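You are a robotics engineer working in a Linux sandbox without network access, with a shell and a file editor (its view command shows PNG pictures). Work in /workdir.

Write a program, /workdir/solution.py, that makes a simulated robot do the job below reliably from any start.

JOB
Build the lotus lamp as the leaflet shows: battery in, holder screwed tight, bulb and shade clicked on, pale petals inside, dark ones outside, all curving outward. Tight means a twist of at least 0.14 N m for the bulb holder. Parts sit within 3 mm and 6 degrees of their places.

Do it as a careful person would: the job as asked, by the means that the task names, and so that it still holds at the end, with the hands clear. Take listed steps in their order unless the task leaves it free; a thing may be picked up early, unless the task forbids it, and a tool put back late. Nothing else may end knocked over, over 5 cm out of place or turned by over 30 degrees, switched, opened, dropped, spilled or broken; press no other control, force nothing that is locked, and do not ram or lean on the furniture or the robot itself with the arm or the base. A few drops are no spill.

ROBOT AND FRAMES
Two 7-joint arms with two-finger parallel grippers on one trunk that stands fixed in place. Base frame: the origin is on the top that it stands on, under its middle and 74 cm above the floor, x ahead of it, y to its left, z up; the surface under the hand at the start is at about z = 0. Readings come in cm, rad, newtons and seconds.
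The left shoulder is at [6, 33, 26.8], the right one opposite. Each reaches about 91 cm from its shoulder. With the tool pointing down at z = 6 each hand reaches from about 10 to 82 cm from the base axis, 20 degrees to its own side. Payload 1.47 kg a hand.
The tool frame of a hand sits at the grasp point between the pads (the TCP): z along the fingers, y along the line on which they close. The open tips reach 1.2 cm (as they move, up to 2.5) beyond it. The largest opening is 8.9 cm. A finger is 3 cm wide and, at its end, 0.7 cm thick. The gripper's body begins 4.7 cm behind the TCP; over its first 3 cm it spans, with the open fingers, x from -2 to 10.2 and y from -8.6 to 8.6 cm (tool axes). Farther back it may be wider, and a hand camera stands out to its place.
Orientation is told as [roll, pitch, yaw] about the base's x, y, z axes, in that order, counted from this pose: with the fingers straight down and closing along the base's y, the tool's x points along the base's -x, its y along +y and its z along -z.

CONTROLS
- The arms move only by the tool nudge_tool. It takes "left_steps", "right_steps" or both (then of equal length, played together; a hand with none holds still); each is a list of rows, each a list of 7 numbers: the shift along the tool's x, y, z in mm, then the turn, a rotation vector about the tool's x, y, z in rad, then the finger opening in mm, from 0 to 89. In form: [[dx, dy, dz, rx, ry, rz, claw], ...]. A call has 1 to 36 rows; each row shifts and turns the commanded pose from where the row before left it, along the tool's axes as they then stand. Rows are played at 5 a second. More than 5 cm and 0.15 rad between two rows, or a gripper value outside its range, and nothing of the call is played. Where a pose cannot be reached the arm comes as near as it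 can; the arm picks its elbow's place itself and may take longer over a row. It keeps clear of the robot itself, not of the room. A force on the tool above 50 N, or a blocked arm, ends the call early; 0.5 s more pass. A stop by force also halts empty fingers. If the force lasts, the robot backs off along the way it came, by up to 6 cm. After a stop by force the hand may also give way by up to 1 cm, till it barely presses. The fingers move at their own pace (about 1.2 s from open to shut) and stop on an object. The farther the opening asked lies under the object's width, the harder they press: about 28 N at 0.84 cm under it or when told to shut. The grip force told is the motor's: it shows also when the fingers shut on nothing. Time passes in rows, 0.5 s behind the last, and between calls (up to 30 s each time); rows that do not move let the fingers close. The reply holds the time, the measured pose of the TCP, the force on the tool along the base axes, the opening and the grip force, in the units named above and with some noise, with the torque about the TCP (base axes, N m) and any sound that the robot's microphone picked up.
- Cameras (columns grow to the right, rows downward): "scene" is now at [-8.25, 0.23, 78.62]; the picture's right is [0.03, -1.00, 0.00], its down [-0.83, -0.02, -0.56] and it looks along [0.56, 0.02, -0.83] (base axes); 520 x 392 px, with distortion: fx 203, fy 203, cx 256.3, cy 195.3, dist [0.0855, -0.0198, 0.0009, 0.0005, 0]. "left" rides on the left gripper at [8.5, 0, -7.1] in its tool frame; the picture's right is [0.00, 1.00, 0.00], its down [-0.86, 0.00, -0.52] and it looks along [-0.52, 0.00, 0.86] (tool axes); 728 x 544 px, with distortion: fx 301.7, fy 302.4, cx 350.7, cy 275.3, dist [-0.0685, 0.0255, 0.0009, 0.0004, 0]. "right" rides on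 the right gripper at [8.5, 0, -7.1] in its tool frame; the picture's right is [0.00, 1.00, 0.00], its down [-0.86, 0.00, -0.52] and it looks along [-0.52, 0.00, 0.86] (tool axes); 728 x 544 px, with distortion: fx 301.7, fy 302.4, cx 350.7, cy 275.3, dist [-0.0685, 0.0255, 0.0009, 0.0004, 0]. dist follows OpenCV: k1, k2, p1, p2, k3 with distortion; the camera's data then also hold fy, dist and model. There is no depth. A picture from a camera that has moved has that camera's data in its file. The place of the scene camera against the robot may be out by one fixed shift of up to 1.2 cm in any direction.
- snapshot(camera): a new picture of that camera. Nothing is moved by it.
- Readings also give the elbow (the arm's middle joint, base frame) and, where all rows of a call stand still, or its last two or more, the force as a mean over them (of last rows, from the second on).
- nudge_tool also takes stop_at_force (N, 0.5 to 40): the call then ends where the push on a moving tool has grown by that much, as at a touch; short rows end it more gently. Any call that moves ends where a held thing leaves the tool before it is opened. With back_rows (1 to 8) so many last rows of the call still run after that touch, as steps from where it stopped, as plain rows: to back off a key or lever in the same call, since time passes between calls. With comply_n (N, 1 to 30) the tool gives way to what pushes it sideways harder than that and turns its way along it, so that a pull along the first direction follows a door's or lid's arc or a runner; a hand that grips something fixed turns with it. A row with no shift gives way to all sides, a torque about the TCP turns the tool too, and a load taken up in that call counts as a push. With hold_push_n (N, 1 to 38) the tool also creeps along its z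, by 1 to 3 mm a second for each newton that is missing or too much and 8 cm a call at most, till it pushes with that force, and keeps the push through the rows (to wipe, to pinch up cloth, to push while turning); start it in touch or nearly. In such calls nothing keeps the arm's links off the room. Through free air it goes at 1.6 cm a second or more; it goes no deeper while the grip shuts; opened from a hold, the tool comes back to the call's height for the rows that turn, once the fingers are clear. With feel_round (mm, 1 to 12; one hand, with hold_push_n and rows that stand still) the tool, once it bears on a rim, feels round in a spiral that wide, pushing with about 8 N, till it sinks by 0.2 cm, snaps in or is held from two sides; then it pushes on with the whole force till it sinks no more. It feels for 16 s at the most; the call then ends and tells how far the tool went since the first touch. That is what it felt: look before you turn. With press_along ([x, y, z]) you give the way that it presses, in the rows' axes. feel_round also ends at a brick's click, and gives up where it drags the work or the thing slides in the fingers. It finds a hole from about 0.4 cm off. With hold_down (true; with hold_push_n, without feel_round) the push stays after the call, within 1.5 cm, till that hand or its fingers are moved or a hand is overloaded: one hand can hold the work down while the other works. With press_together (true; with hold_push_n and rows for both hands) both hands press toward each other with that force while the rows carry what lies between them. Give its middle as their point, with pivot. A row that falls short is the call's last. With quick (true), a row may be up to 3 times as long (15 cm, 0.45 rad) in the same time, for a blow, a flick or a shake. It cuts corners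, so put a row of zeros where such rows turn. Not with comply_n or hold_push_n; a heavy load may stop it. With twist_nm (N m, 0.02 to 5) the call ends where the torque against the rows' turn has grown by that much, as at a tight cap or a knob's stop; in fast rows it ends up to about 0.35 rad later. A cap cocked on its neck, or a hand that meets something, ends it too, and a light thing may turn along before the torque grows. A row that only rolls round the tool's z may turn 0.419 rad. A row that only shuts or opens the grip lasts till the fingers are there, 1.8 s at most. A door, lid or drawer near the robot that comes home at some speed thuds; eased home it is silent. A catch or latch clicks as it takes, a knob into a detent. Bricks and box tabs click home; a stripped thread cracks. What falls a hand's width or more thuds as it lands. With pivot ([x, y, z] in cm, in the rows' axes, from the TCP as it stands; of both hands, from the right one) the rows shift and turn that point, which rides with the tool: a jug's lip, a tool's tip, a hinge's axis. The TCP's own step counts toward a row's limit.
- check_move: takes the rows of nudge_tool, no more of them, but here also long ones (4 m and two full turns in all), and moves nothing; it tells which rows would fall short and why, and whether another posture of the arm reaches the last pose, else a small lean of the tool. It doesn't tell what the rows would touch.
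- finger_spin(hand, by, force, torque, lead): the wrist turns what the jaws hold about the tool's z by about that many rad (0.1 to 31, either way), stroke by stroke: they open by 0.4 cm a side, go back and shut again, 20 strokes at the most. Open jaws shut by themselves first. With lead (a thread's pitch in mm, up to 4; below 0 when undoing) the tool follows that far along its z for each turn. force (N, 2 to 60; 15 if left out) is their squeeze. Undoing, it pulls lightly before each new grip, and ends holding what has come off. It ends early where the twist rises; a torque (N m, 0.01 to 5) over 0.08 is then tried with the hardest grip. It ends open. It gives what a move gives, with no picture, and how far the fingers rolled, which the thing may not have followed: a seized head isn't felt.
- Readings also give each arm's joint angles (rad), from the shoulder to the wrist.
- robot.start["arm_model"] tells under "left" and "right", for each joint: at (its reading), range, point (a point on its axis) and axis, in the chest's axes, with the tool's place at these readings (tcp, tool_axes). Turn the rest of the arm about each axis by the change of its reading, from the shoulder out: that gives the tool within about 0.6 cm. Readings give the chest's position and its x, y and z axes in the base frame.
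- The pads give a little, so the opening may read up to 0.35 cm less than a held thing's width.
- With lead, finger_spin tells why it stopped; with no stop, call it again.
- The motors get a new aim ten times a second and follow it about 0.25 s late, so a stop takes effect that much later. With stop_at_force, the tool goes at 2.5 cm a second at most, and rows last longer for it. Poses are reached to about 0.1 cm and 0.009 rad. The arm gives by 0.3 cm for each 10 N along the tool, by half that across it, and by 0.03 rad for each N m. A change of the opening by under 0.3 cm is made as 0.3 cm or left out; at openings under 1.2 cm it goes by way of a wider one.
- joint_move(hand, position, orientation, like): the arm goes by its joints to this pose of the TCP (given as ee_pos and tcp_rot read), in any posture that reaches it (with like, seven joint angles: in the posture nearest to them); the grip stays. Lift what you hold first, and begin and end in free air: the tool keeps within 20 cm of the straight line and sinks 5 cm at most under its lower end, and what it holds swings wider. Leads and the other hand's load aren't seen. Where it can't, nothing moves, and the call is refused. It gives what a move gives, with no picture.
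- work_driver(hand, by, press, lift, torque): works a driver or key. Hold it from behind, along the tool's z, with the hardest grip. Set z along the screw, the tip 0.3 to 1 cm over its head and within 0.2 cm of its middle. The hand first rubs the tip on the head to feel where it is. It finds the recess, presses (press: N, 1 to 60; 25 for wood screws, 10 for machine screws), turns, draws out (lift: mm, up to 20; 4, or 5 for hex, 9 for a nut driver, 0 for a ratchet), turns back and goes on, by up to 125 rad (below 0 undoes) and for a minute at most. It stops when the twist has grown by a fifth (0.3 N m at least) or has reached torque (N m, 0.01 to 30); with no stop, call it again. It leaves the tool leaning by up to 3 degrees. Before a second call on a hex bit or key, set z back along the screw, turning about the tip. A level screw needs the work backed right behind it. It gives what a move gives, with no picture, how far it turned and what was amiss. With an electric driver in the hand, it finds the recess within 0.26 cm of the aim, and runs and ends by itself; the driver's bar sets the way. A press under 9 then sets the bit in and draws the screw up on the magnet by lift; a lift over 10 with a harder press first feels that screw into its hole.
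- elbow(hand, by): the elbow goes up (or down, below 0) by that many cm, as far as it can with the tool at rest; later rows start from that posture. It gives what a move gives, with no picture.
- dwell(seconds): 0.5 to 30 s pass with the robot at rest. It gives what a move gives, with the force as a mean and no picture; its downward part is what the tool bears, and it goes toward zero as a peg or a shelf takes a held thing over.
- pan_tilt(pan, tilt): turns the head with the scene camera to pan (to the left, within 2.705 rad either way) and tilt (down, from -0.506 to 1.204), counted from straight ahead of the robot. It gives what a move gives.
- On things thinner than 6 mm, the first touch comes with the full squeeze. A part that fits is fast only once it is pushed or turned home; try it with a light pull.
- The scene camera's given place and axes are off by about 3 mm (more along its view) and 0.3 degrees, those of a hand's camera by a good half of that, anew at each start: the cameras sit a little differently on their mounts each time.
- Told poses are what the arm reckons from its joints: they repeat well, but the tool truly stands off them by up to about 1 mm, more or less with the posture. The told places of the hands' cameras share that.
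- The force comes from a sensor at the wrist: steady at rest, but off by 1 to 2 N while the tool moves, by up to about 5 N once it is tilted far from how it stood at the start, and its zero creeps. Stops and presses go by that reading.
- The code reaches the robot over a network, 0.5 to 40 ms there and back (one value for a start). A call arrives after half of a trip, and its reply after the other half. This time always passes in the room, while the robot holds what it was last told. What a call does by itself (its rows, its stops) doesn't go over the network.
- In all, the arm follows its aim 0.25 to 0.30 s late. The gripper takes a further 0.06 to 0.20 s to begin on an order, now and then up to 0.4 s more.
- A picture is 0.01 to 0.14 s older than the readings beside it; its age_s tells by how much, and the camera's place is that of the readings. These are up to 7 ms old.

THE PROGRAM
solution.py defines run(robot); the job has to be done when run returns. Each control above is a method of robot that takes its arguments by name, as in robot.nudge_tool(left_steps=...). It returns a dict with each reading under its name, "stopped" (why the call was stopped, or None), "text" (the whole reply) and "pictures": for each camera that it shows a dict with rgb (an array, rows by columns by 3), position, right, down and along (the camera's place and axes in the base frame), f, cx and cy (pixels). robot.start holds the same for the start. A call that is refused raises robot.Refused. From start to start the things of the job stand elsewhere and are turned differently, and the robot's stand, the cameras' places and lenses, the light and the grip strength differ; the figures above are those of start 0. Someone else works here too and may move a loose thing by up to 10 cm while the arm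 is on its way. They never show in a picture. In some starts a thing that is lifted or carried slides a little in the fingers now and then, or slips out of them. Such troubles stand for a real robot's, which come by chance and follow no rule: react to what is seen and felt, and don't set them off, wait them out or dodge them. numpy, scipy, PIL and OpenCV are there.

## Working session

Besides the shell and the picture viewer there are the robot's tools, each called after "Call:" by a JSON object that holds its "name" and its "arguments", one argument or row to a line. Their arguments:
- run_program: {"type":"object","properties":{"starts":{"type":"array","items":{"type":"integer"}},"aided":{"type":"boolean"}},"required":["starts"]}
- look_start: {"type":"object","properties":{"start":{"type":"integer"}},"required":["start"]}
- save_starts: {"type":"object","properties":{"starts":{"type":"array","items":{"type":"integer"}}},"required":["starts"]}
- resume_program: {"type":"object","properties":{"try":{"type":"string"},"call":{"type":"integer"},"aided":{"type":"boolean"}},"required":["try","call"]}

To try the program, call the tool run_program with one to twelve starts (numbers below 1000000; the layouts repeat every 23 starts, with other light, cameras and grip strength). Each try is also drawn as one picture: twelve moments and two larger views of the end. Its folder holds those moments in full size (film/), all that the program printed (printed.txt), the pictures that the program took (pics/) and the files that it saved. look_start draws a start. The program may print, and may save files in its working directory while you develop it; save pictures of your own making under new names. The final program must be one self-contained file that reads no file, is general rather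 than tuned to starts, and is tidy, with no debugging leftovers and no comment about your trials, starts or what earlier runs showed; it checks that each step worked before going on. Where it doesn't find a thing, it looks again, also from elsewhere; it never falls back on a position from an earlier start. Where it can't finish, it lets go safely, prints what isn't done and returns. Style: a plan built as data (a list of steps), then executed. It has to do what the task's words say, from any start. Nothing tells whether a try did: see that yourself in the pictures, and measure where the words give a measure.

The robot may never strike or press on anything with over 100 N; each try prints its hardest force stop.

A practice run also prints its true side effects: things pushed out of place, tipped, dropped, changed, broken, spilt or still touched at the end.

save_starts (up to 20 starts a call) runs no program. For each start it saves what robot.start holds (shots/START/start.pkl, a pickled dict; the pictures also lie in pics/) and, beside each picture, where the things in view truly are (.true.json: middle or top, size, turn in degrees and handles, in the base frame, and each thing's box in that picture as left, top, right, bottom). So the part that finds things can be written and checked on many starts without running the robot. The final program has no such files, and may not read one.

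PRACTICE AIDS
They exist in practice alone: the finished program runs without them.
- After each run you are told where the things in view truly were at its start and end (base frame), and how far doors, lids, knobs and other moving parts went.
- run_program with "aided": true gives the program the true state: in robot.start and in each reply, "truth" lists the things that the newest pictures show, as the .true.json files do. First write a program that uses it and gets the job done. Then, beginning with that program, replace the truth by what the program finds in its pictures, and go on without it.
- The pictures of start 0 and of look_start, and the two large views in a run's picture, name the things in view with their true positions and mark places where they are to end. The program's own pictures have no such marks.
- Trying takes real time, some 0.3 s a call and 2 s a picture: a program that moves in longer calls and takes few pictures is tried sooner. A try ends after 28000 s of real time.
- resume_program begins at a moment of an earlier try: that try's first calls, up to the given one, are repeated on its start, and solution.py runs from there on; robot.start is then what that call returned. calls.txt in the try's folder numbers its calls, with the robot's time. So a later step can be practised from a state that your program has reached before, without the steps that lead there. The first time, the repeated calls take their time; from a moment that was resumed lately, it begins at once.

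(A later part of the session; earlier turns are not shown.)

Call:
{"name": "run_program", "arguments": {
  "starts": [929,931,934,920,921,924,927,928,932,933,936,938],
  "aided": true
}}

```text
start 929: the program ran to its end; ended at 1488 s after 1010 calls; force stops 0; side effects: none; picture: runs/048_start929/film.png
truly, at the start (base frame, cm): battery pack middle [38.2, -31.7, 2.6], turned 111.0 degrees; pale lamp petal middle [60.1, -0.4, 1.4], turned 147.0 degrees; pale lamp petal middle [28.4, -23.7, 1.1], turned -114.0 degrees; pale lamp petal middle [51.6, -29.8, 2.0], turned 126.0 degrees; pale lamp petal middle [37.0, -38.1, 1.1], turned 129.0 degrees; pale lamp petal middle [49.4, -19.8, 1.9], turned 172.0 degrees; pale lamp petal middle [59.8, -22.2, 1.4], turned 8.0 degrees; pale lamp petal middle [40.5, -24.1, 2.2], turned 47.0 degrees; pale lamp petal middle [34.5, -11.0, 1.4], turned -91.0 degrees; dark lamp petal middle [60.5, -13.1, 2.2], turned -157.0 degrees; dark lamp petal middle [59.8, 27.6, 4.2], turned 13.0 degrees; dark lamp petal middle [61.2, 45.5, 1.0], turned -37.0 degrees; dark lamp petal middle [39.0, 15.7, 1.6], turned 165.0 degrees; dark lamp petal middle [30.6, 43.0, 1.5], turned 42.0 degrees; dark lamp petal middle [37.1, 44.3, 1.3], turned 89.0 degrees; dark lamp petal middle [43.7, 32.9, 3.1], turned -4.0 degrees
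truly, at the end (base frame, cm): pale lamp petal middle [44.0, 7.9, 8.6], turned 0.0 degrees; pale lamp petal middle [39.9, 6.1, 8.6], turned 45.0 degrees; pale lamp petal middle [48.2, 6.1, 8.6], turned -45.0 degrees; pale lamp petal middle [44.0, -3.9, 8.6], turned -180.0 degrees; pale lamp petal middle [39.9, -2.2, 8.6], turned 135.0 degrees; pale lamp petal middle [48.2, -2.2, 8.6], turned -135.0 degrees; pale lamp petal middle [38.1, 2.0, 8.6], turned 90.0 degrees; pale lamp petal middle [49.9, 2.0, 8.6], turned -90.0 degrees; dark lamp petal middle [40.4, 10.9, 9.1], turned 23.0 degrees; dark lamp petal middle [35.2, 5.7, 9.1], turned 68.0 degrees; dark lamp petal middle [47.7, 10.9, 9.1], turned -22.0 degrees; dark lamp petal middle [52.9, 5.7, 9.1], turned -67.0 degrees; dark lamp petal middle [52.9, -1.7, 9.1], turned -112.0 degrees; dark lamp petal middle [40.4, -6.9, 9.1], turned 158.0 degrees; dark lamp petal middle [47.7, -6.9, 9.1], turned -157.0 degrees; dark lamp petal middle [35.2, -1.7, 9.1], turned 113.0 degrees
20 steps 2 troubles  The lamp is built. RES end cpu118 mem241

start 931: the program ran to its end; ended at 1468 s after 998 calls; force stops 0; side effects: none; picture: runs/048_start931/film.png
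truly, at the start (base frame, cm): battery pack middle [60.1, -3.5, 2.6], turned 132.0 degrees; pale lamp petal middle [48.2, -25.7, 1.5], turned -30.0 degrees; pale lamp petal middle [32.4, -14.7, 1.4], turned -3.0 degrees; pale lamp petal middle [45.1, -37.2, 1.8], turned 145.0 degrees; pale lamp petal middle [52.0, -13.5, 2.1], turned 5.0 degrees; pale lamp petal middle [61.8, -13.0, 1.3], turned 146.0 degrees; pale lamp petal middle [32.1, -34.0, 1.4], turned 123.0 degrees; pale lamp petal middle [45.2, -10.1, 2.2], turned -161.0 degrees; pale lamp petal middle [35.7, -21.1, 2.2], turned 134.0 degrees; dark lamp petal middle [56.9, 6.2, 2.4], turned 75.0 degrees; dark lamp petal middle [54.2, 42.1, 1.6], turned 84.0 degrees; dark lamp petal middle [52.6, 36.0, 4.4], turned -109.0 degrees; dark lamp petal middle [44.1, 47.2, 1.0], turned -37.0 degrees; dark lamp petal middle [40.1, 35.1, 1.6], turned 2.0 degrees; dark lamp petal middle [51.7, 16.5, 1.6], turned -146.0 degrees; dark lamp petal middle [58.6, 20.9, 2.1], turned 84.0 degrees
truly, at the end (base frame, cm): pale lamp petal middle [39.9, 5.3, 8.6], turned 44.0 degrees; pale lamp petal middle [38.2, 1.2, 8.6], turned 89.0 degrees; pale lamp petal middle [48.1, -3.1, 8.6], turned -136.0 degrees; pale lamp petal middle [44.1, 7.0, 8.6], turned -1.0 degrees; pale lamp petal middle [44.0, -4.8, 8.6], turned 179.0 degrees; pale lamp petal middle [39.8, -3.0, 8.6], turned 134.0 degrees; pale lamp petal middle [49.9, 1.0, 8.6], turned -91.0 degrees; pale lamp petal middle [48.2, 5.2, 8.6], turned -46.0 degrees; dark lamp petal middle [40.5, 10.0, 9.1], turned 22.0 degrees; dark lamp petal middle [47.8, 9.9, 9.1], turned -23.0 degrees; dark lamp petal middle [52.9, -2.7, 9.1], turned -113.0 degrees; dark lamp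 petal middle [40.3, -7.7, 9.1], turned 157.0 degrees; dark lamp petal middle [47.6, -7.8, 9.1], turned -158.0 degrees; dark lamp petal middle [52.9, 4.7, 9.1], turned -68.0 degrees; dark lamp petal middle [35.1, -2.5, 9.1], turned 112.0 degrees; dark lamp petal middle [35.2, 4.9, 9.1], turned 67.0 degrees
20 steps 6 troubles  The lamp is built. RES end cpu140 mem254

start 934: the program ran to its end; ended at 1389 s after 972 calls; force stops 0; side effects: none; picture: runs/048_start934/film.png
truly, at the start (base frame, cm): battery pack middle [55.5, -16.7, 2.6], turned -165.0 degrees; pale lamp petal middle [37.1, -9.8, 1.4], turned -120.0 degrees; pale lamp petal middle [47.6, -25.1, 1.9], turned -22.0 degrees; pale lamp petal middle [59.1, -33.5, 1.4], turned -145.0 degrees; pale lamp petal middle [44.2, -12.0, 1.8], turned -128.0 degrees; pale lamp petal middle [51.1, -37.7, 1.7], turned -148.0 degrees; pale lamp petal middle [60.5, -7.7, 1.4], turned -69.0 degrees; pale lamp petal middle [59.6, -23.4, 1.4], turned 148.0 degrees; pale lamp petal middle [35.1, -38.1, 1.3], turned 120.0 degrees; dark lamp petal middle [50.1, 22.0, 7.1], turned 90.0 degrees; dark lamp petal middle [60.7, 24.7, 2.0], turned 48.0 degrees; dark lamp petal middle [32.4, 43.8, 1.2], turned -26.0 degrees; dark lamp petal middle [42.7, 14.8, 2.8], turned -163.0 degrees; dark lamp petal middle [57.8, 30.8, 2.2], turned 158.0 degrees; dark lamp petal middle [41.9, 38.0, 7.1], turned 90.0 degrees; dark lamp petal middle [55.1, 14.6, 1.6], turned 54.0 degrees
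truly, at the end (base frame, cm): pale lamp petal middle [44.1, 7.8, 8.6], turned -1.0 degrees; pale lamp petal middle [48.2, -2.3, 8.6], turned -136.0 degrees; pale lamp petal middle [48.3, 6.0, 8.6], turned -46.0 degrees; pale lamp petal middle [49.9, 1.9, 8.6], turned -91.0 degrees; pale lamp petal middle [40.0, 6.1, 8.6], turned 44.0 degrees; pale lamp petal middle [38.2, 2.0, 8.6], turned 89.0 degrees; pale lamp petal middle [44.0, -3.9, 8.6], turned 179.0 degrees; pale lamp petal middle [39.9, -2.2, 8.6], turned 134.0 degrees; dark lamp petal middle [40.5, 10.8, 9.1], turned 22.0 degrees; dark lamp petal middle [35.1, -1.6, 9.1], turned 112.0 degrees; dark lamp petal middle [52.9, -1.8, 9.1], turned -113.0 degrees; dark lamp petal middle [35.2, 5.7, 9.1], turned 67.0 degrees; dark lamp petal middle [47.6, -7.0, 9.1], turned -158.0 degrees; dark lamp petal middle [47.8, 10.8, 9.1], turned -23.0 degrees; dark lamp petal middle [53.0, 5.5, 9.1], turned -68.0 degrees; dark lamp petal middle [40.3, -6.9, 9.1], turned 157.0 degrees
20 steps 3 troubles  The lamp is built. RES end cpu96 mem239

start 920: the program ran to its end; ended at 1394 s after 917 calls; force stops 0; side effects: none; picture: runs/048_start920/film.png
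truly, at the start (base frame, cm): battery pack middle [35.7, -37.6, 2.6], turned -76.0 degrees; pale lamp petal middle [56.5, -41.6, 1.2], turned 151.0 degrees; pale lamp petal middle [35.7, -19.8, 2.3], turned 24.0 degrees; pale lamp petal middle [48.1, -40.0, 1.3], turned 19.0 degrees; pale lamp petal middle [61.4, 6.6, 1.4], turned -147.0 degrees; pale lamp petal middle [60.9, -4.5, 1.4], turned -157.0 degrees; pale lamp petal middle [61.7, -19.1, 1.4], turned -15.0 degrees; pale lamp petal middle [51.2, -14.3, 2.2], turned -178.0 degrees; pale lamp petal middle [39.1, -25.9, 1.4], turned 10.0 degrees; dark lamp petal middle [51.2, 7.5, 2.8], turned 165.0 degrees; dark lamp petal middle [49.1, 22.7, 3.1], turned 54.0 degrees; dark lamp petal middle [52.3, 30.2, 3.2], turned 177.0 degrees; dark lamp petal middle [38.1, 20.0, 2.6], turned -15.0 degrees; dark lamp petal middle [41.8, 25.0, 7.1], turned 90.0 degrees; dark lamp petal middle [37.6, 41.6, 1.0], turned 47.0 degrees; dark lamp petal middle [32.1, 31.2, 1.8], turned 13.0 degrees
truly, at the end (base frame, cm): pale lamp petal middle [48.2, -7.2, 8.6], turned -135.0 degrees; pale lamp petal middle [38.2, -3.0, 8.6], turned 90.0 degrees; pale lamp petal middle [39.9, -7.1, 8.6], turned 135.0 degrees; pale lamp petal middle [44.0, -8.9, 8.6], turned 180.0 degrees; pale lamp petal middle [44.1, 2.9, 8.6], turned 0.0 degrees; pale lamp petal middle [39.9, 1.2, 8.6], turned 45.0 degrees; pale lamp petal middle [49.9, -3.0, 8.6], turned -90.0 degrees; pale lamp petal middle [48.2, 1.1, 8.6], turned -45.0 degrees; dark lamp petal middle [52.9, 0.6, 9.1], turned -68.0 degrees; dark lamp petal middle [47.7, -11.9, 9.1], turned -158.0 degrees; dark lamp petal middle [35.2, -6.6, 9.1], turned 112.0 degrees; dark lamp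 petal middle [40.4, 5.9, 9.1], turned 22.0 degrees; dark lamp petal middle [47.7, 5.9, 9.1], turned -23.0 degrees; dark lamp petal middle [52.9, -6.7, 9.1], turned -113.0 degrees; dark lamp petal middle [35.2, 0.7, 9.1], turned 67.0 degrees; dark lamp petal middle [40.3, -11.8, 9.1], turned 157.0 degrees
20 steps 1 troubles  The lamp is built. RES end cpu117 mem246

start 921: the program ran to its end; ended at 1497 s after 993 calls; force stops 0; side effects: none; picture: runs/048_start921/film.png
truly, at the start (base frame, cm): battery pack middle [48.2, -42.4, 1.5], turned -3.0 degrees; pale lamp petal middle [52.4, -10.4, 1.4], turned -139.0 degrees; pale lamp petal middle [38.4, -10.8, 1.4], turned -141.0 degrees; pale lamp petal middle [47.5, -22.2, 1.4], turned -10.0 degrees; pale lamp petal middle [61.9, -5.7, 1.4], turned -151.0 degrees; pale lamp petal middle [27.1, -25.3, 1.0], turned -14.0 degrees; pale lamp petal middle [58.5, -31.7, 1.4], turned -117.0 degrees; pale lamp petal middle [47.5, -30.4, 1.4], turned 87.0 degrees; pale lamp petal middle [62.8, -20.0, 1.4], turned 166.0 degrees; dark lamp petal middle [42.2, 45.5, 1.0], turned -27.0 degrees; dark lamp petal middle [50.1, 30.0, 7.1], turned 90.0 degrees; dark lamp petal middle [32.0, 44.6, 1.1], turned -19.0 degrees; dark lamp petal middle [48.7, 41.7, 1.7], turned 87.0 degrees; dark lamp petal middle [31.0, 32.5, 1.6], turned -23.0 degrees; dark lamp petal middle [39.7, 26.1, 2.3], turned 164.0 degrees; dark lamp petal middle [31.4, 20.1, 3.4], turned 60.0 degrees
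truly, at the end (base frame, cm): pale lamp petal middle [44.1, 7.8, 8.6], turned 0.0 degrees; pale lamp petal middle [49.9, 1.9, 8.6], turned -90.0 degrees; pale lamp petal middle [44.0, -3.9, 8.6], turned 180.0 degrees; pale lamp petal middle [38.1, 2.0, 8.6], turned 90.0 degrees; pale lamp petal middle [48.1, -2.2, 8.6], turned -135.0 degrees; pale lamp petal middle [39.8, -2.2, 8.6], turned 135.0 degrees; pale lamp petal middle [39.9, 6.1, 8.6], turned 45.0 degrees; pale lamp petal middle [48.2, 6.1, 8.6], turned -45.0 degrees; dark lamp petal middle [35.2, 5.7, 9.1], turned 67.0 degrees; dark lamp petal middle [35.1, -1.6, 9.1], turned 112.0 degrees; dark lamp petal middle [40.3, -6.9, 9.1], turned 157.0 degrees; dark lamp petal middle [47.7, 10.8, 9.1], turned -23.0 degrees; dark lamp petal middle [47.6, -6.9, 9.1], turned -158.0 degrees; dark lamp petal middle [52.9, -1.7, 9.1], turned -113.0 degrees; dark lamp petal middle [52.9, 5.6, 9.1], turned -68.0 degrees; dark lamp petal middle [40.4, 10.9, 9.1], turned 22.0 degrees
20 steps 1 troubles  The lamp is built. RES end cpu119 mem252

start 924: the program ran to its end; ended at 1399 s after 967 calls; force stops 0; side effects: none; picture: runs/048_start924/film.png
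truly, at the start (base frame, cm): battery pack middle [37.4, -34.1, 2.6], turned -101.0 degrees; pale lamp petal middle [54.6, -15.4, 1.9], turned -119.0 degrees; pale lamp petal middle [48.4, -12.5, 1.5], turned 179.0 degrees; pale lamp petal middle [30.8, -32.5, 1.4], turned 177.0 degrees; pale lamp petal middle [59.7, 12.3, 1.4], turned 59.0 degrees; pale lamp petal middle [46.7, -38.4, 1.0], turned 173.0 degrees; pale lamp petal middle [34.7, -11.3, 1.4], turned 161.0 degrees; pale lamp petal middle [60.5, -14.7, 1.4], turned -157.0 degrees; pale lamp petal middle [42.5, -15.2, 2.3], turned 60.0 degrees; dark lamp petal middle [55.5, 21.8, 3.0], turned 102.0 degrees; dark lamp petal middle [51.4, 26.7, 3.5], turned -158.0 degrees; dark lamp petal middle [32.4, 44.5, 1.1], turned -75.0 degrees; dark lamp petal middle [37.8, 14.7, 1.6], turned 141.0 degrees; dark lamp petal middle [62.7, 44.4, 1.1], turned -12.0 degrees; dark lamp petal middle [41.8, 38.0, 7.1], turned 90.0 degrees; dark lamp petal middle [46.4, 42.4, 1.6], turned 84.0 degrees
truly, at the end (base frame, cm): pale lamp petal middle [39.9, -2.1, 8.6], turned 135.0 degrees; pale lamp petal middle [48.2, -2.1, 8.6], turned -135.0 degrees; pale lamp petal middle [44.0, -3.9, 8.6], turned 180.0 degrees; pale lamp petal middle [38.1, 2.0, 8.6], turned 90.0 degrees; pale lamp petal middle [48.2, 6.1, 8.6], turned -45.0 degrees; pale lamp petal middle [49.9, 2.0, 8.6], turned -90.0 degrees; pale lamp petal middle [39.9, 6.2, 8.6], turned 45.0 degrees; pale lamp petal middle [44.0, 7.9, 8.6], turned 0.0 degrees; dark lamp petal middle [35.1, -1.6, 9.1], turned 112.0 degrees; dark lamp petal middle [40.4, 10.9, 9.1], turned 22.0 degrees; dark lamp petal middle [52.9, -1.7, 9.1], turned -113.0 degrees; dark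 lamp petal middle [52.9, 5.6, 9.1], turned -68.0 degrees; dark lamp petal middle [40.3, -6.8, 9.1], turned 157.0 degrees; dark lamp petal middle [47.7, -6.9, 9.1], turned -158.0 degrees; dark lamp petal middle [35.2, 5.7, 9.1], turned 67.0 degrees; dark lamp petal middle [47.7, 10.9, 9.1], turned -23.0 degrees
20 steps 1 troubles  The lamp is built. RES end cpu104 mem240

start 927: the program ran to its end; ended at 1622 s after 1055 calls; force stops 0; side effects: none; picture: runs/048_start927/film.png
truly, at the start (base frame, cm): battery pack middle [57.1, -27.5, 2.6], turned -154.0 degrees; pale lamp petal middle [61.9, -5.6, 1.4], turned 21.0 degrees; pale lamp petal middle [42.4, -35.9, 1.9], turned -52.0 degrees; pale lamp petal middle [62.8, -33.7, 1.4], turned -5.0 degrees; pale lamp petal middle [48.7, -24.9, 2.1], turned 30.0 degrees; pale lamp petal middle [35.9, -43.8, 1.3], turned 69.0 degrees; pale lamp petal middle [27.4, -33.5, 1.0], turned -168.0 degrees; pale lamp petal middle [38.0, -29.2, 2.2], turned -23.0 degrees; pale lamp petal middle [49.7, -16.0, 1.4], turned 86.0 degrees; dark lamp petal middle [48.3, 16.6, 3.3], turned 40.0 degrees; dark lamp petal middle [50.1, 25.0, 7.1], turned 90.0 degrees; dark lamp petal middle [60.3, 39.5, 1.2], turned -53.0 degrees; dark lamp petal middle [41.9, 17.0, 7.1], turned 90.0 degrees; dark lamp petal middle [44.6, 26.0, 3.4], turned -128.0 degrees; dark lamp petal middle [40.7, 32.8, 2.5], turned 166.0 degrees; dark lamp petal middle [33.7, 17.0, 7.1], turned 90.0 degrees
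truly, at the end (base frame, cm): pale lamp petal middle [44.2, 2.9, 8.6], turned -2.0 degrees; pale lamp petal middle [48.0, -7.3, 8.6], turned -137.0 degrees; pale lamp petal middle [48.3, 1.0, 8.6], turned -47.0 degrees; pale lamp petal middle [39.7, -7.0, 8.6], turned 133.0 degrees; pale lamp petal middle [40.0, 1.3, 8.6], turned 43.0 degrees; pale lamp petal middle [43.7, -8.8, 8.6], turned 178.0 degrees; pale lamp petal middle [38.1, -2.8, 8.6], turned 88.0 degrees; pale lamp petal middle [49.8, -3.2, 8.6], turned -92.0 degrees; dark lamp petal middle [53.0, 0.4, 9.1], turned -70.0 degrees; dark lamp petal middle [47.9, 5.8, 9.1], turned -25.0 degrees; dark lamp petal middle [35.2, 1.0, 9.1], turned 65.0 degrees; dark lamp petal middle [40.6, 6.0, 9.1], turned 20.0 degrees; dark lamp petal middle [52.7, -7.0, 9.1], turned -115.0 degrees; dark lamp petal middle [40.0, -11.7, 9.1], turned 155.0 degrees; dark lamp petal middle [34.9, -6.3, 9.1], turned 110.0 degrees; dark lamp petal middle [47.3, -12.0, 9.1], turned -160.0 degrees
20 steps 8 troubles  The lamp is built. RES end cpu121 mem244

start 928: the program ran to its end; ended at 1634 s after 1109 calls; force stops 0; side effects: none; picture: runs/048_start928/film.png
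truly, at the start (base frame, cm): battery pack middle [48.0, -21.4, 2.6], turned -84.0 degrees; pale lamp petal middle [47.0, -26.9, 2.2], turned -135.0 degrees; pale lamp petal middle [47.6, -40.1, 0.7], turned 87.0 degrees; pale lamp petal middle [62.3, -14.2, 1.4], turned -18.0 degrees; pale lamp petal middle [36.1, -36.5, 1.2], turned 25.0 degrees; pale lamp petal middle [62.1, 2.1, 1.3], turned 30.0 degrees; pale lamp petal middle [50.6, -13.0, 1.4], turned -93.0 degrees; pale lamp petal middle [57.7, -6.9, 1.4], turned 88.0 degrees; pale lamp petal middle [30.1, -29.2, 1.8], turned 37.0 degrees; dark lamp petal middle [37.8, 17.4, 2.3], turned 66.0 degrees; dark lamp petal middle [46.4, 23.5, 3.2], turned 102.0 degrees; dark lamp petal middle [47.4, 44.7, 1.0], turned 18.0 degrees; dark lamp petal middle [53.5, 38.7, 3.2], turned 67.0 degrees; dark lamp petal middle [40.8, 23.6, 3.0], turned -175.0 degrees; dark lamp petal middle [33.8, 41.6, 1.6], turned 50.0 degrees; dark lamp petal middle [25.2, 34.9, 1.0], turned 133.0 degrees
truly, at the end (base frame, cm): pale lamp petal middle [48.2, 6.1, 8.6], turned -45.0 degrees; pale lamp petal middle [48.1, -2.2, 8.6], turned -135.0 degrees; pale lamp petal middle [38.1, 2.0, 8.6], turned 90.0 degrees; pale lamp petal middle [39.8, -2.2, 8.6], turned 135.0 degrees; pale lamp petal middle [44.0, -3.9, 8.6], turned 180.0 degrees; pale lamp petal middle [49.9, 1.9, 8.6], turned -90.0 degrees; pale lamp petal middle [44.1, 7.9, 8.6], turned 0.0 degrees; pale lamp petal middle [39.9, 6.2, 8.6], turned 45.0 degrees; dark lamp petal middle [52.9, 5.6, 9.1], turned -68.0 degrees; dark lamp petal middle [40.4, 10.9, 9.1], turned 22.0 degrees; dark lamp petal middle [40.3, -6.9, 9.1], turned 157.0 degrees; dark lamp petal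 middle [47.6, -6.9, 9.1], turned -158.0 degrees; dark lamp petal middle [35.1, -1.7, 9.1], turned 112.0 degrees; dark lamp petal middle [47.7, 10.8, 9.1], turned -23.0 degrees; dark lamp petal middle [35.2, 5.7, 9.1], turned 67.0 degrees; dark lamp petal middle [52.9, -1.7, 9.1], turned -113.0 degrees
20 steps 4 troubles  The lamp is built. RES end cpu131 mem251

start 932: the program ran to its end; ended at 1442 s after 969 calls; force stops 0; side effects: none; picture: runs/048_start932/film.png
truly, at the start (base frame, cm): battery pack middle [40.7, -32.9, 2.6], turned -43.0 degrees; pale lamp petal middle [39.8, -11.9, 1.5], turned 57.0 degrees; pale lamp petal middle [41.3, -23.1, 2.1], turned 148.0 degrees; pale lamp petal middle [47.8, -36.5, 1.2], turned -20.0 degrees; pale lamp petal middle [51.1, -10.6, 1.4], turned -95.0 degrees; pale lamp petal middle [59.1, -3.3, 1.4], turned 115.0 degrees; pale lamp petal middle [27.5, -28.6, 1.2], turned -123.0 degrees; pale lamp petal middle [30.3, -24.5, 1.6], turned 92.0 degrees; pale lamp petal middle [55.3, -40.0, 0.9], turned -88.0 degrees; dark lamp petal middle [59.3, 12.3, 1.5], turned 106.0 degrees; dark lamp petal middle [52.4, 12.1, 2.3], turned -175.0 degrees; dark lamp petal middle [60.0, 46.6, 1.0], turned -34.0 degrees; dark lamp petal middle [54.1, 26.3, 2.7], turned -151.0 degrees; dark lamp petal middle [41.9, 30.0, 7.1], turned 90.0 degrees; dark lamp petal middle [41.1, 36.7, 2.5], turned 132.0 degrees; dark lamp petal middle [38.0, 19.8, 2.6], turned -45.0 degrees
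truly, at the end (base frame, cm): pale lamp petal middle [44.1, 7.9, 8.6], turned 0.0 degrees; pale lamp petal middle [44.1, -3.8, 8.6], turned 180.0 degrees; pale lamp petal middle [48.3, -2.1, 8.6], turned -135.0 degrees; pale lamp petal middle [50.0, 2.0, 8.6], turned -90.0 degrees; pale lamp petal middle [38.3, 2.0, 8.6], turned 90.0 degrees; pale lamp petal middle [48.3, 6.2, 8.6], turned -45.0 degrees; pale lamp petal middle [40.0, 6.2, 8.6], turned 45.0 degrees; pale lamp petal middle [40.0, -2.1, 8.6], turned 135.0 degrees; dark lamp petal middle [53.0, -1.7, 9.1], turned -113.0 degrees; dark lamp petal middle [40.5, 10.9, 9.1], turned 22.0 degrees; dark lamp petal middle [40.4, -6.8, 9.1], turned 157.0 degrees; dark lamp petal middle [35.2, -1.6, 9.1], turned 112.0 degrees; dark lamp petal middle [47.8, -6.8, 9.1], turned -158.0 degrees; dark lamp petal middle [47.8, 10.9, 9.1], turned -23.0 degrees; dark lamp petal middle [53.0, 5.7, 9.1], turned -68.0 degrees; dark lamp petal middle [35.3, 5.7, 9.1], turned 67.0 degrees
20 steps 0 troubles  The lamp is built. RES end cpu114 mem241

start 933: the program ran to its end; ended at 1453 s after 980 calls; force stops 0; side effects: none; picture: runs/048_start933/film.png
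truly, at the start (base frame, cm): battery pack middle [58.1, 4.4, 2.6], turned -29.0 degrees; pale lamp petal middle [59.9, -9.9, 1.4], turned -44.0 degrees; pale lamp petal middle [55.2, -25.7, 2.3], turned -101.0 degrees; pale lamp petal middle [30.4, -36.6, 1.2], turned 25.0 degrees; pale lamp petal middle [29.0, -21.1, 1.4], turned 105.0 degrees; pale lamp petal middle [39.8, -12.4, 1.4], turned 22.0 degrees; pale lamp petal middle [54.8, -16.5, 2.3], turned 25.0 degrees; pale lamp petal middle [36.4, -34.5, 1.4], turned -157.0 degrees; pale lamp petal middle [27.4, -28.8, 1.1], turned -96.0 degrees; dark lamp petal middle [50.7, 13.2, 3.6], turned 149.0 degrees; dark lamp petal middle [50.1, 30.0, 7.1], turned 90.0 degrees; dark lamp petal middle [35.8, 27.9, 3.2], turned -142.0 degrees; dark lamp petal middle [40.9, 22.4, 3.1], turned 132.0 degrees; dark lamp petal middle [62.9, 9.0, 1.5], turned 160.0 degrees; dark lamp petal middle [47.5, 34.4, 2.4], turned 161.0 degrees; dark lamp petal middle [33.7, 22.0, 7.1], turned 90.0 degrees
truly, at the end (base frame, cm): pale lamp petal middle [44.1, 7.9, 8.6], turned 0.0 degrees; pale lamp petal middle [38.2, 2.0, 8.6], turned 90.0 degrees; pale lamp petal middle [39.9, -2.2, 8.6], turned 135.0 degrees; pale lamp petal middle [48.2, -2.2, 8.6], turned -135.0 degrees; pale lamp petal middle [49.9, 1.9, 8.6], turned -90.0 degrees; pale lamp petal middle [44.0, -3.9, 8.6], turned 180.0 degrees; pale lamp petal middle [39.9, 6.1, 8.6], turned 45.0 degrees; pale lamp petal middle [48.2, 6.1, 8.6], turned -45.0 degrees; dark lamp petal middle [52.9, 5.6, 9.1], turned -68.0 degrees; dark lamp petal middle [47.7, -6.9, 9.1], turned -158.0 degrees; dark lamp petal middle [35.2, -1.6, 9.1], turned 112.0 degrees; dark lamp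 petal middle [47.8, 10.8, 9.1], turned -23.0 degrees; dark lamp petal middle [35.2, 5.7, 9.1], turned 67.0 degrees; dark lamp petal middle [52.9, -1.7, 9.1], turned -113.0 degrees; dark lamp petal middle [40.4, 10.9, 9.1], turned 22.0 degrees; dark lamp petal middle [40.4, -6.9, 9.1], turned 157.0 degrees
20 steps 2 troubles  The lamp is built. RES end cpu133 mem242

start 936: the program ran to its end; ended at 1506 s after 1002 calls; force stops 0; side effects: none; picture: runs/048_start936/film.png
truly, at the start (base frame, cm): battery pack middle [61.9, -20.4, 2.6], turned -20.0 degrees; pale lamp petal middle [62.4, -12.0, 1.4], turned -163.0 degrees; pale lamp petal middle [46.6, -13.2, 1.4], turned -163.0 degrees; pale lamp petal middle [35.2, -38.1, 1.1], turned -132.0 degrees; pale lamp petal middle [41.3, -14.9, 1.7], turned 140.0 degrees; pale lamp petal middle [28.2, -29.9, 1.1], turned -79.0 degrees; pale lamp petal middle [60.2, -36.6, 1.2], turned 171.0 degrees; pale lamp petal middle [32.4, -14.1, 1.4], turned -174.0 degrees; pale lamp petal middle [54.2, -24.0, 2.3], turned -30.0 degrees; dark lamp petal middle [60.9, 45.3, 1.0], turned 13.0 degrees; dark lamp petal middle [45.6, 39.5, 3.2], turned -101.0 degrees; dark lamp petal middle [55.0, 44.3, 1.4], turned -94.0 degrees; dark lamp petal middle [53.8, 14.6, 1.6], turned 129.0 degrees; dark lamp petal middle [35.8, 24.5, 3.1], turned -144.0 degrees; dark lamp petal middle [32.6, 44.0, 1.2], turned -89.0 degrees; dark lamp petal middle [59.1, 34.2, 1.6], turned -9.0 degrees
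truly, at the end (base frame, cm): pale lamp petal middle [49.9, 1.9, 8.6], turned -90.0 degrees; pale lamp petal middle [48.2, -2.2, 8.6], turned -135.0 degrees; pale lamp petal middle [44.0, -3.9, 8.6], turned 180.0 degrees; pale lamp petal middle [39.9, -2.2, 8.6], turned 135.0 degrees; pale lamp petal middle [38.1, 2.0, 8.6], turned 90.0 degrees; pale lamp petal middle [48.2, 6.1, 8.6], turned -45.0 degrees; pale lamp petal middle [39.9, 6.1, 8.6], turned 45.0 degrees; pale lamp petal middle [44.0, 7.8, 8.6], turned 0.0 degrees; dark lamp petal middle [47.6, -6.9, 9.1], turned -158.0 degrees; dark lamp petal middle [52.9, -1.7, 9.1], turned -113.0 degrees; dark lamp petal middle [35.1, -1.7, 9.1], turned 112.0 degrees; dark lamp petal middle [52.9, 5.6, 9.1], turned -68.0 degrees; dark lamp petal middle [40.4, 10.9, 9.1], turned 22.0 degrees; dark lamp petal middle [40.3, -6.9, 9.1], turned 157.0 degrees; dark lamp petal middle [35.1, 5.6, 9.1], turned 67.0 degrees; dark lamp petal middle [47.7, 10.8, 9.1], turned -23.0 degrees
20 steps 4 troubles  The lamp is built. RES end cpu123 mem243

start 938: the program ran to its end; ended at 1471 s after 1014 calls; force stops 0; side effects: none; picture: runs/048_start938/film.png
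truly, at the start (base frame, cm): battery pack middle [57.6, 4.5, 2.6], turned -6.0 degrees; pale lamp petal middle [39.0, -12.3, 1.5], turned 115.0 degrees; pale lamp petal middle [41.7, -28.8, 2.2], turned 162.0 degrees; pale lamp petal middle [49.7, -29.7, 2.2], turned 148.0 degrees; pale lamp petal middle [60.1, -7.3, 1.4], turned -174.0 degrees; pale lamp petal middle [39.5, -20.4, 1.5], turned 2.0 degrees; pale lamp petal middle [41.4, -38.3, 1.4], turned 77.0 degrees; pale lamp petal middle [33.4, -23.9, 2.0], turned 115.0 degrees; pale lamp petal middle [33.4, -36.7, 2.0], turned 103.0 degrees; dark lamp petal middle [45.2, 17.0, 1.6], turned 148.0 degrees; dark lamp petal middle [58.8, 27.8, 1.8], turned 3.0 degrees; dark lamp petal middle [43.3, 33.8, 3.1], turned -158.0 degrees; dark lamp petal middle [55.1, 11.3, 2.5], turned 133.0 degrees; dark lamp petal middle [31.0, 24.0, 1.6], turned 176.0 degrees; dark lamp petal middle [29.2, 36.1, 1.6], turned 153.0 degrees; dark lamp petal middle [38.5, 25.0, 2.4], turned 7.0 degrees
truly, at the end (base frame, cm): pale lamp petal middle [48.3, 6.1, 8.6], turned -45.0 degrees; pale lamp petal middle [38.2, 2.0, 8.6], turned 90.0 degrees; pale lamp petal middle [39.9, 6.1, 8.6], turned 45.0 degrees; pale lamp petal middle [50.0, 2.0, 8.6], turned -90.0 degrees; pale lamp petal middle [44.1, -3.9, 8.6], turned 180.0 degrees; pale lamp petal middle [48.2, -2.2, 8.6], turned -135.0 degrees; pale lamp petal middle [44.1, 7.8, 8.6], turned 0.0 degrees; pale lamp petal middle [40.0, -2.2, 8.6], turned 135.0 degrees; dark lamp petal middle [53.0, 5.6, 9.1], turned -68.0 degrees; dark lamp petal middle [35.2, -1.7, 9.1], turned 112.0 degrees; dark lamp petal middle [47.8, 10.8, 9.1], turned -23.0 degrees; dark lamp petal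 middle [40.4, 10.8, 9.1], turned 22.0 degrees; dark lamp petal middle [40.4, -6.9, 9.1], turned 157.0 degrees; dark lamp petal middle [47.8, -6.9, 9.1], turned -158.0 degrees; dark lamp petal middle [53.0, -1.7, 9.1], turned -113.0 degrees; dark lamp petal middle [35.2, 5.7, 9.1], turned 67.0 degrees
20 steps 3 troubles  The lamp is built. RES end cpu108 mem240
```

```bash
cd /workdir && for r in runs/048_start*; do echo "== $(basename $r)"; grep -E "====|!!!!|RES drag |put_down|take_back|RES EXC" $r/log.txt | awk '/====/{s=$0;next}{if(s){print "  ["substr(s,10,28)"]";s=""};print "     "substr($0,5,110)}'; done
```

```text
== 048_start920
  [pale petal in socket 2 t694.]
     put_down {}
  [dark petal in socket 6 t1255]
     !!!! Changed the dark petal was missed 
== 048_start921
  [battery in t52.2 n51 cpu41]
     put_down {'across': True}
  [shade clicked on t441.2 n243]
     put_down {'across': False}
  [pale petal in socket 8 t943.]
     drag pale petal [ 27.11 -25.4    1.03] n590
  [dark petal in socket 1 t1021]
     !!!! Changed the dark petal was missed 
  [dark petal in socket 2 t1245]
     put_down {'across': True}
== 048_start924
  [pale petal in socket 3 t501.]
     !!!! Changed the pale petal was missed 
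  [pale petal in socket 4 t730.]
     drag pale petal [ 54.55 -15.32   2.02] n475
  [dark petal in socket 2 t1120]
     put_down {'across': True}
== 048_start927
  [holder screwed tight t164.4 ]
     !!!! Changed the holder seems to have moved 
  [shade clicked on t411.0 n226]
     !!!! Changed the shade is not where it was 
  [pale petal in socket 6 t863.]
     !!!! Awkward the left hand missed the pale petal 
     put_down {}
  [pale petal in socket 8 t967.]
     !!!! Changed the pale petal was missed 
  [dark petal in socket 2 t1224]
     !!!! Misfit the dark petal does not go in 
  [dark petal in socket 6 t1368]
     !!!! Misfit the dark petal does not go in 
     !!!! Misfit the dark petal does not go in 
  [dark petal in socket 8 t1518]
     !!!! Misfit the dark petal does not go in 
== 048_start928
  [holder screwed tight t169.2 ]
     !!!! Changed the holder seems to have moved 
  [bulb clicked on t326.9 n159 ]
     put_down {'across': False}
  [pale petal in socket 8 t903.]
     !!!! Trouble the pale petal has slipped out of the right hand 
  [dark petal in socket 1 t982.]
     !!!! Changed the dark petal seems to have moved 
     put_down {}
     put_down {}
  [dark petal in socket 2 t1300]
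     put_down {'across': True}
  [dark petal in socket 8 t1512]
     drag dark petal [28.18 26.3   1.49] n1011
     drag dark petal [28.73 26.24  1.53] n1028
     !!!! Missing no dark petal can be grasped 
== 048_start929
  [battery in t54.8 n50 cpu46]
     !!!! Changed the battery is not where it was 
  [bulb clicked on t291.3 n148 ]
     put_down {'across': True}
  [shade clicked on t407.1 n229]
     put_down {'across': False}
  [pale petal in socket 4 t788.]
     !!!! Changed the pale petal was missed 
  [pale petal in socket 8 t909.]
     put_down {'across': False}
  [dark petal in socket 2 t1209]
     put_down {'across': True}
  [dark petal in socket 6 t1354]
     drag dark petal [36.92 44.39  1.35] n914
== 048_start931
  [battery in t54.3 n50 cpu54]
     !!!! Misfit the battery does not go in 
  [shade clicked on t400.4 n223]
     !!!! Changed the dark petal is not where it was 
  [dark petal in socket 1 t908.]
     !!!! Changed the dark petal seems to have moved 
  [dark petal in socket 5 t1031]
     !!!! Trouble the right arm was stopped on its way: None 
  [dark petal in socket 2 t1141]
     !!!! Changed the dark petal seems to have moved 
     put_down {'across': True}
  [dark petal in socket 8 t1366]
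     drag dark petal [52.53 35.14  2.53] n917
     !!!! Changed the dark petal was missed 
== 048_start932
  [battery in t53.5 n50 cpu44]
     put_down {}
     put_down {}
  [dark petal in socket 2 t1186]
     put_down {'across': True}
== 048_start933
  [pale petal in socket 2 t661.]
     put_down {}
  [pale petal in socket 8 t861.]
     drag pale petal [ 28.97 -21.12   1.44] n556
  [dark petal in socket 2 t1105]
     !!!! Trouble the dark petal has slipped out of the left hand 
     put_down {'across': True}
  [dark petal in socket 8 t1349]
     !!!! Trouble the dark petal has slipped out of the left hand 
     drag dark petal [48.23 34.56  2.34] n920
== 048_start934
  [pale petal in socket 3 t488.]
     put_down {}
     !!!! Misfit the pale petal does not go in 
  [pale petal in socket 8 t869.]
     drag pale petal [ 47.62 -25.11   1.93] n577
  [dark petal in socket 7 t1100]
     !!!! Trouble the dark petal has slipped out of the left hand 
  [dark petal in socket 4 t1204]
     !!!! Changed the dark petal is not where it was 
== 048_start936
  [bulb clicked on t300.8 n152 ]
     put_down {'across': False}
  [pale petal in socket 2 t744.]
     !!!! Misfit the pale petal does not go in 
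  [pale petal in socket 6 t888.]
     !!!! Changed the pale petal seems to have moved 
  [dark petal in socket 2 t1216]
     put_down {'across': True}
  [dark petal in socket 6 t1366]
     !!!! Changed the dark petal seems to have moved 
     !!!! Trouble the dark petal has slipped out of the left hand 
== 048_start938
  [pale petal in socket 7 t597.]
     !!!! Changed the pale petal was missed 
  [dark petal in socket 5 t1034]
     !!!! Changed the dark petal was missed 
  [dark petal in socket 7 t1109]
     !!!! Trouble the dark petal has slipped out of the left hand 
  [dark petal in socket 2 t1188]
     put_down {'across': True}
```

View /workdir/runs/048_start927/film.png

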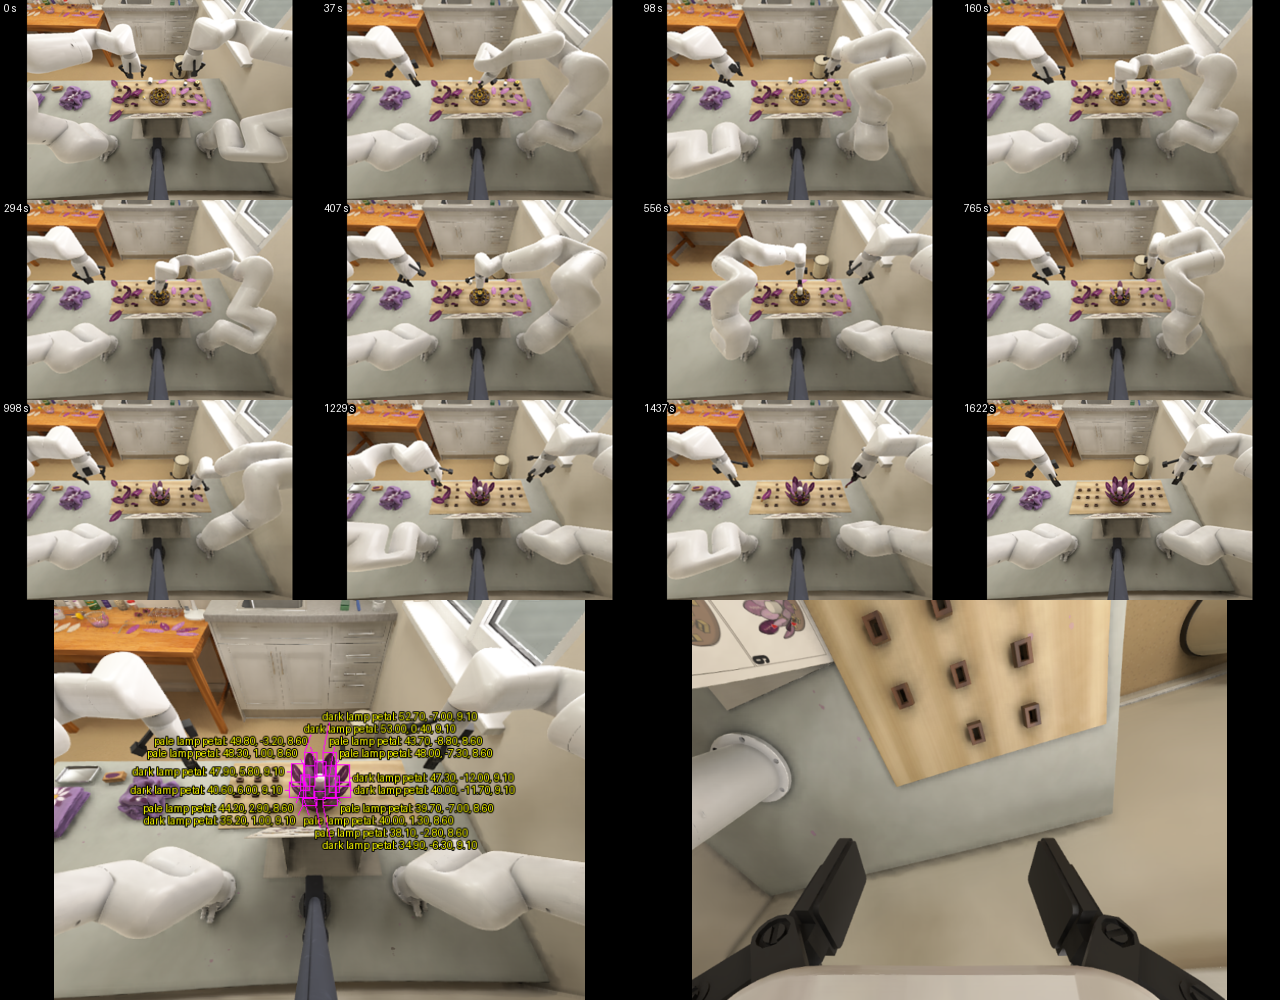

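```bash
cd /workdir && f() { grep -v -E "best_of|snap " | sed -E 's/q\[[^]]*\]//' | cut -c1-210; }; grep -n "!!!! Misfit" runs/048_start927/log.txt; for n in $(grep -n "!!!! Misfit" runs/048_start927/log.txt | cut -d: -f1); do echo ------; sed -n "$((n-34)),${n}p" runs/048_start927/log.txt | f | grep -E "steady|make_out 2v|base moved|feel|bear|bring" | tail -12; done
```

```text
2465:RES !!!! Misfit the dark petal does not go in 
2668:RES !!!! Misfit the dark petal does not go in 
2714:RES !!!! Misfit the dark petal does not go in 
2838:RES !!!! Misfit the dark petal does not go in 
------
RES bring n810
RES   look_ahead.steady 1v s0.53 foot[0.1  0.05 0.04] r[-0.  0.  0.] err[-0.05  0.16  0.34] dtilt-3 dyaw-1
RES   look_ahead.steady 1v s0.42 foot[ 0.02 -0.17 -0.01] r[-1. -2.  7.] err[-0.2  -0.05  0.44] dtilt0 dyaw-7
RES base moved [-0.1  -0.02 -0.  ] [ 0. -0. -0.] 
RES   look_ahead.steady 1v s0.42 foot[0.05 0.05 0.02] r[-0.  0.  0.] err[-0.05  0.21  0.32] dtilt-3 dyaw-1
RES   look_ahead.steady 1v s0.45 foot[0.11 0.25 0.05] r[-1.  1. -1.] err[-0.    0.3   0.29] dtilt-1 dyaw0
RES base moved [ 0.03 -0.02  0.  ] [ 0.  0. -0.] 
RES   feel short2.52 F[0.2 1.3 0.4]
RES   feel short2.52 F[0.1 1.3 0.5]
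RES   bear [ 0.08 -0.    2.5 ] F[-0.1  2.9  5.8]
RES feel_round
#821 t1269.4 nudge L [48.42, 7.44, 16.4] [-0.217, -0.01, -0.354] F[0.7, 2.0, 8.7] w0.51 g26.6 T-0.01  {'hold_push_n': 8, 'feel_round': 4, 'press_along': [0.0029999955000020173, 0.2152999842382844, 0.97654335122
------
RES bring n922
RES   look_ahead.steady 1v s0.36 foot[ 0.12 -0.1   0.02] r[1. 0. 0.] err[-0.23 -0.17  0.4 ] dtilt-1 dyaw-0
RES   look_ahead.steady 1v s0.62 foot[-0.09 -0.15  0.05] r[ 1. -3.  2.] err[-0.07 -0.17  0.37] dtilt1 dyaw-1
RES base moved [-0.05  0.08 -0.  ] [-0. -0.  0.] 
RES   look_ahead.steady 1v s0.40 foot[0.07 0.09 0.04] r[-1.  0.  0.] err[-0.09 -0.2   0.36] dtilt-2 dyaw-1
RES   look_ahead.steady 1v s0.61 foot[-0.15 -0.14  0.04] r[ 0. -3.  0.] err[ 0.08 -0.16  0.37] dtilt1 dyaw0
RES base moved [ 0.    0.07 -0.  ] [-0. -0.  0.] 
RES   feel short2.56 F[1.1 0.3 0.8]
RES   feel short2.56 F[1.3 0.  1. ]
RES   bear [ 0.02 -0.05  2.53] F[ 0.4 -0.4  5.8]
RES feel_round
#933 t1431.1 nudge R [39.03, -13.23, 16.57] [-0.217, -0.012, 2.78] F[-1.3, -0.9, 10.0] w0.51 g26.5 T0.13  {'hold_push_n': 8, 'feel_round': 4, 'press_along': [0.004999979166692703, 0.2094352084005018, 0.97780974
------
RES bring n945
RES   look_ahead.steady 1v s0.51 foot[0.08 0.05 0.02] r[0. 0. 0.] err[-0.12 -0.    0.21] dtilt-0 dyaw-2
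RES   look_ahead.steady 1v s0.40 foot[ 0.07 -0.    0.01] r[-0. -0.  4.] err[-0.05  0.08  0.24] dtilt0 dyaw-6
RES base moved [-0.01  0.13 -0.  ] [-0. -0.  0.] 
RES   look_ahead.steady 1v s0.53 foot[ 0.01 -0.02  0.  ] r[ 0. -0.  0.] err[-0.03 -0.03  0.21] dtilt-0 dyaw-2
RES   look_ahead.steady 1v s0.55 foot[-0.01 -0.05  0.02] r[ 0. -0. -1.] err[ 0.   -0.05  0.18] dtilt-0 dyaw-1
RES base moved [ 0.    0.05 -0.  ] [-0. -0.  0.] 
RES   feel short2.41 F[1.2 0.3 1.1]
RES   feel short2.41 F[0.9 0.4 1.2]
RES   bear [0.14 0.06 2.39] F[-0.5 -0.9  7.2]
RES feel_round
#957 t1478.1 nudge R [38.89, -13.13, 16.6] [-0.208, -0.035, 2.793] F[-0.1, -3.5, 12.1] w0.51 g26.3 T0.02  {'hold_push_n': 8, 'feel_round': 4, 'press_along': [0.04198765308904785, 0.20436573578430497, 0.97799370
------
RES bring n1011
RES   look_ahead.steady 1v s0.46 foot[-0.03 -0.06 -0.02] r[ 0.  0. -0.] err[ 0.06 -0.11  0.21] dtilt-1 dyaw1
RES   look_ahead.steady 1v s0.49 foot[-0.33 -0.07  0.  ] r[-1. -4.  4.] err[ 0.02 -0.    0.2 ] dtilt3 dyaw-2
RES base moved [-0.06 -0.06 -0.  ] [ 0. -0. -0.] 
RES   look_ahead.steady 1v s0.38 foot[0.14 0.05 0.05] r[-0.  0.  0.] err[ 0.15 -0.1   0.43] dtilt-2 dyaw0
RES   look_ahead.steady 1v s0.50 foot[ 0.13 -0.22  0.07] r[ 1. -1.  1.] err[0.09 0.07 0.42] dtilt-1 dyaw-0
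RES base moved [0. 0. 0.] [0. 0. 0.] same
RES   feel short2.59 F[ 1.1 -0.1  1.6]
RES   feel short2.59 F[0.8 0.  1.3]
RES   bear [0.03 0.03 2.57] F[ 1.7 -0.5  5.7]
RES feel_round
#1023 t1582.8 nudge R [53.98, -7.82, 16.69] [-0.202, -0.018, -1.977] F[3.3, -3.2, 11.0] w0.51 g26.3 T0.09  {'hold_push_n': 8, 'feel_round': 4, 'press_along': [0.011999712002073587, 0.20942274702533226, 0.977751
```

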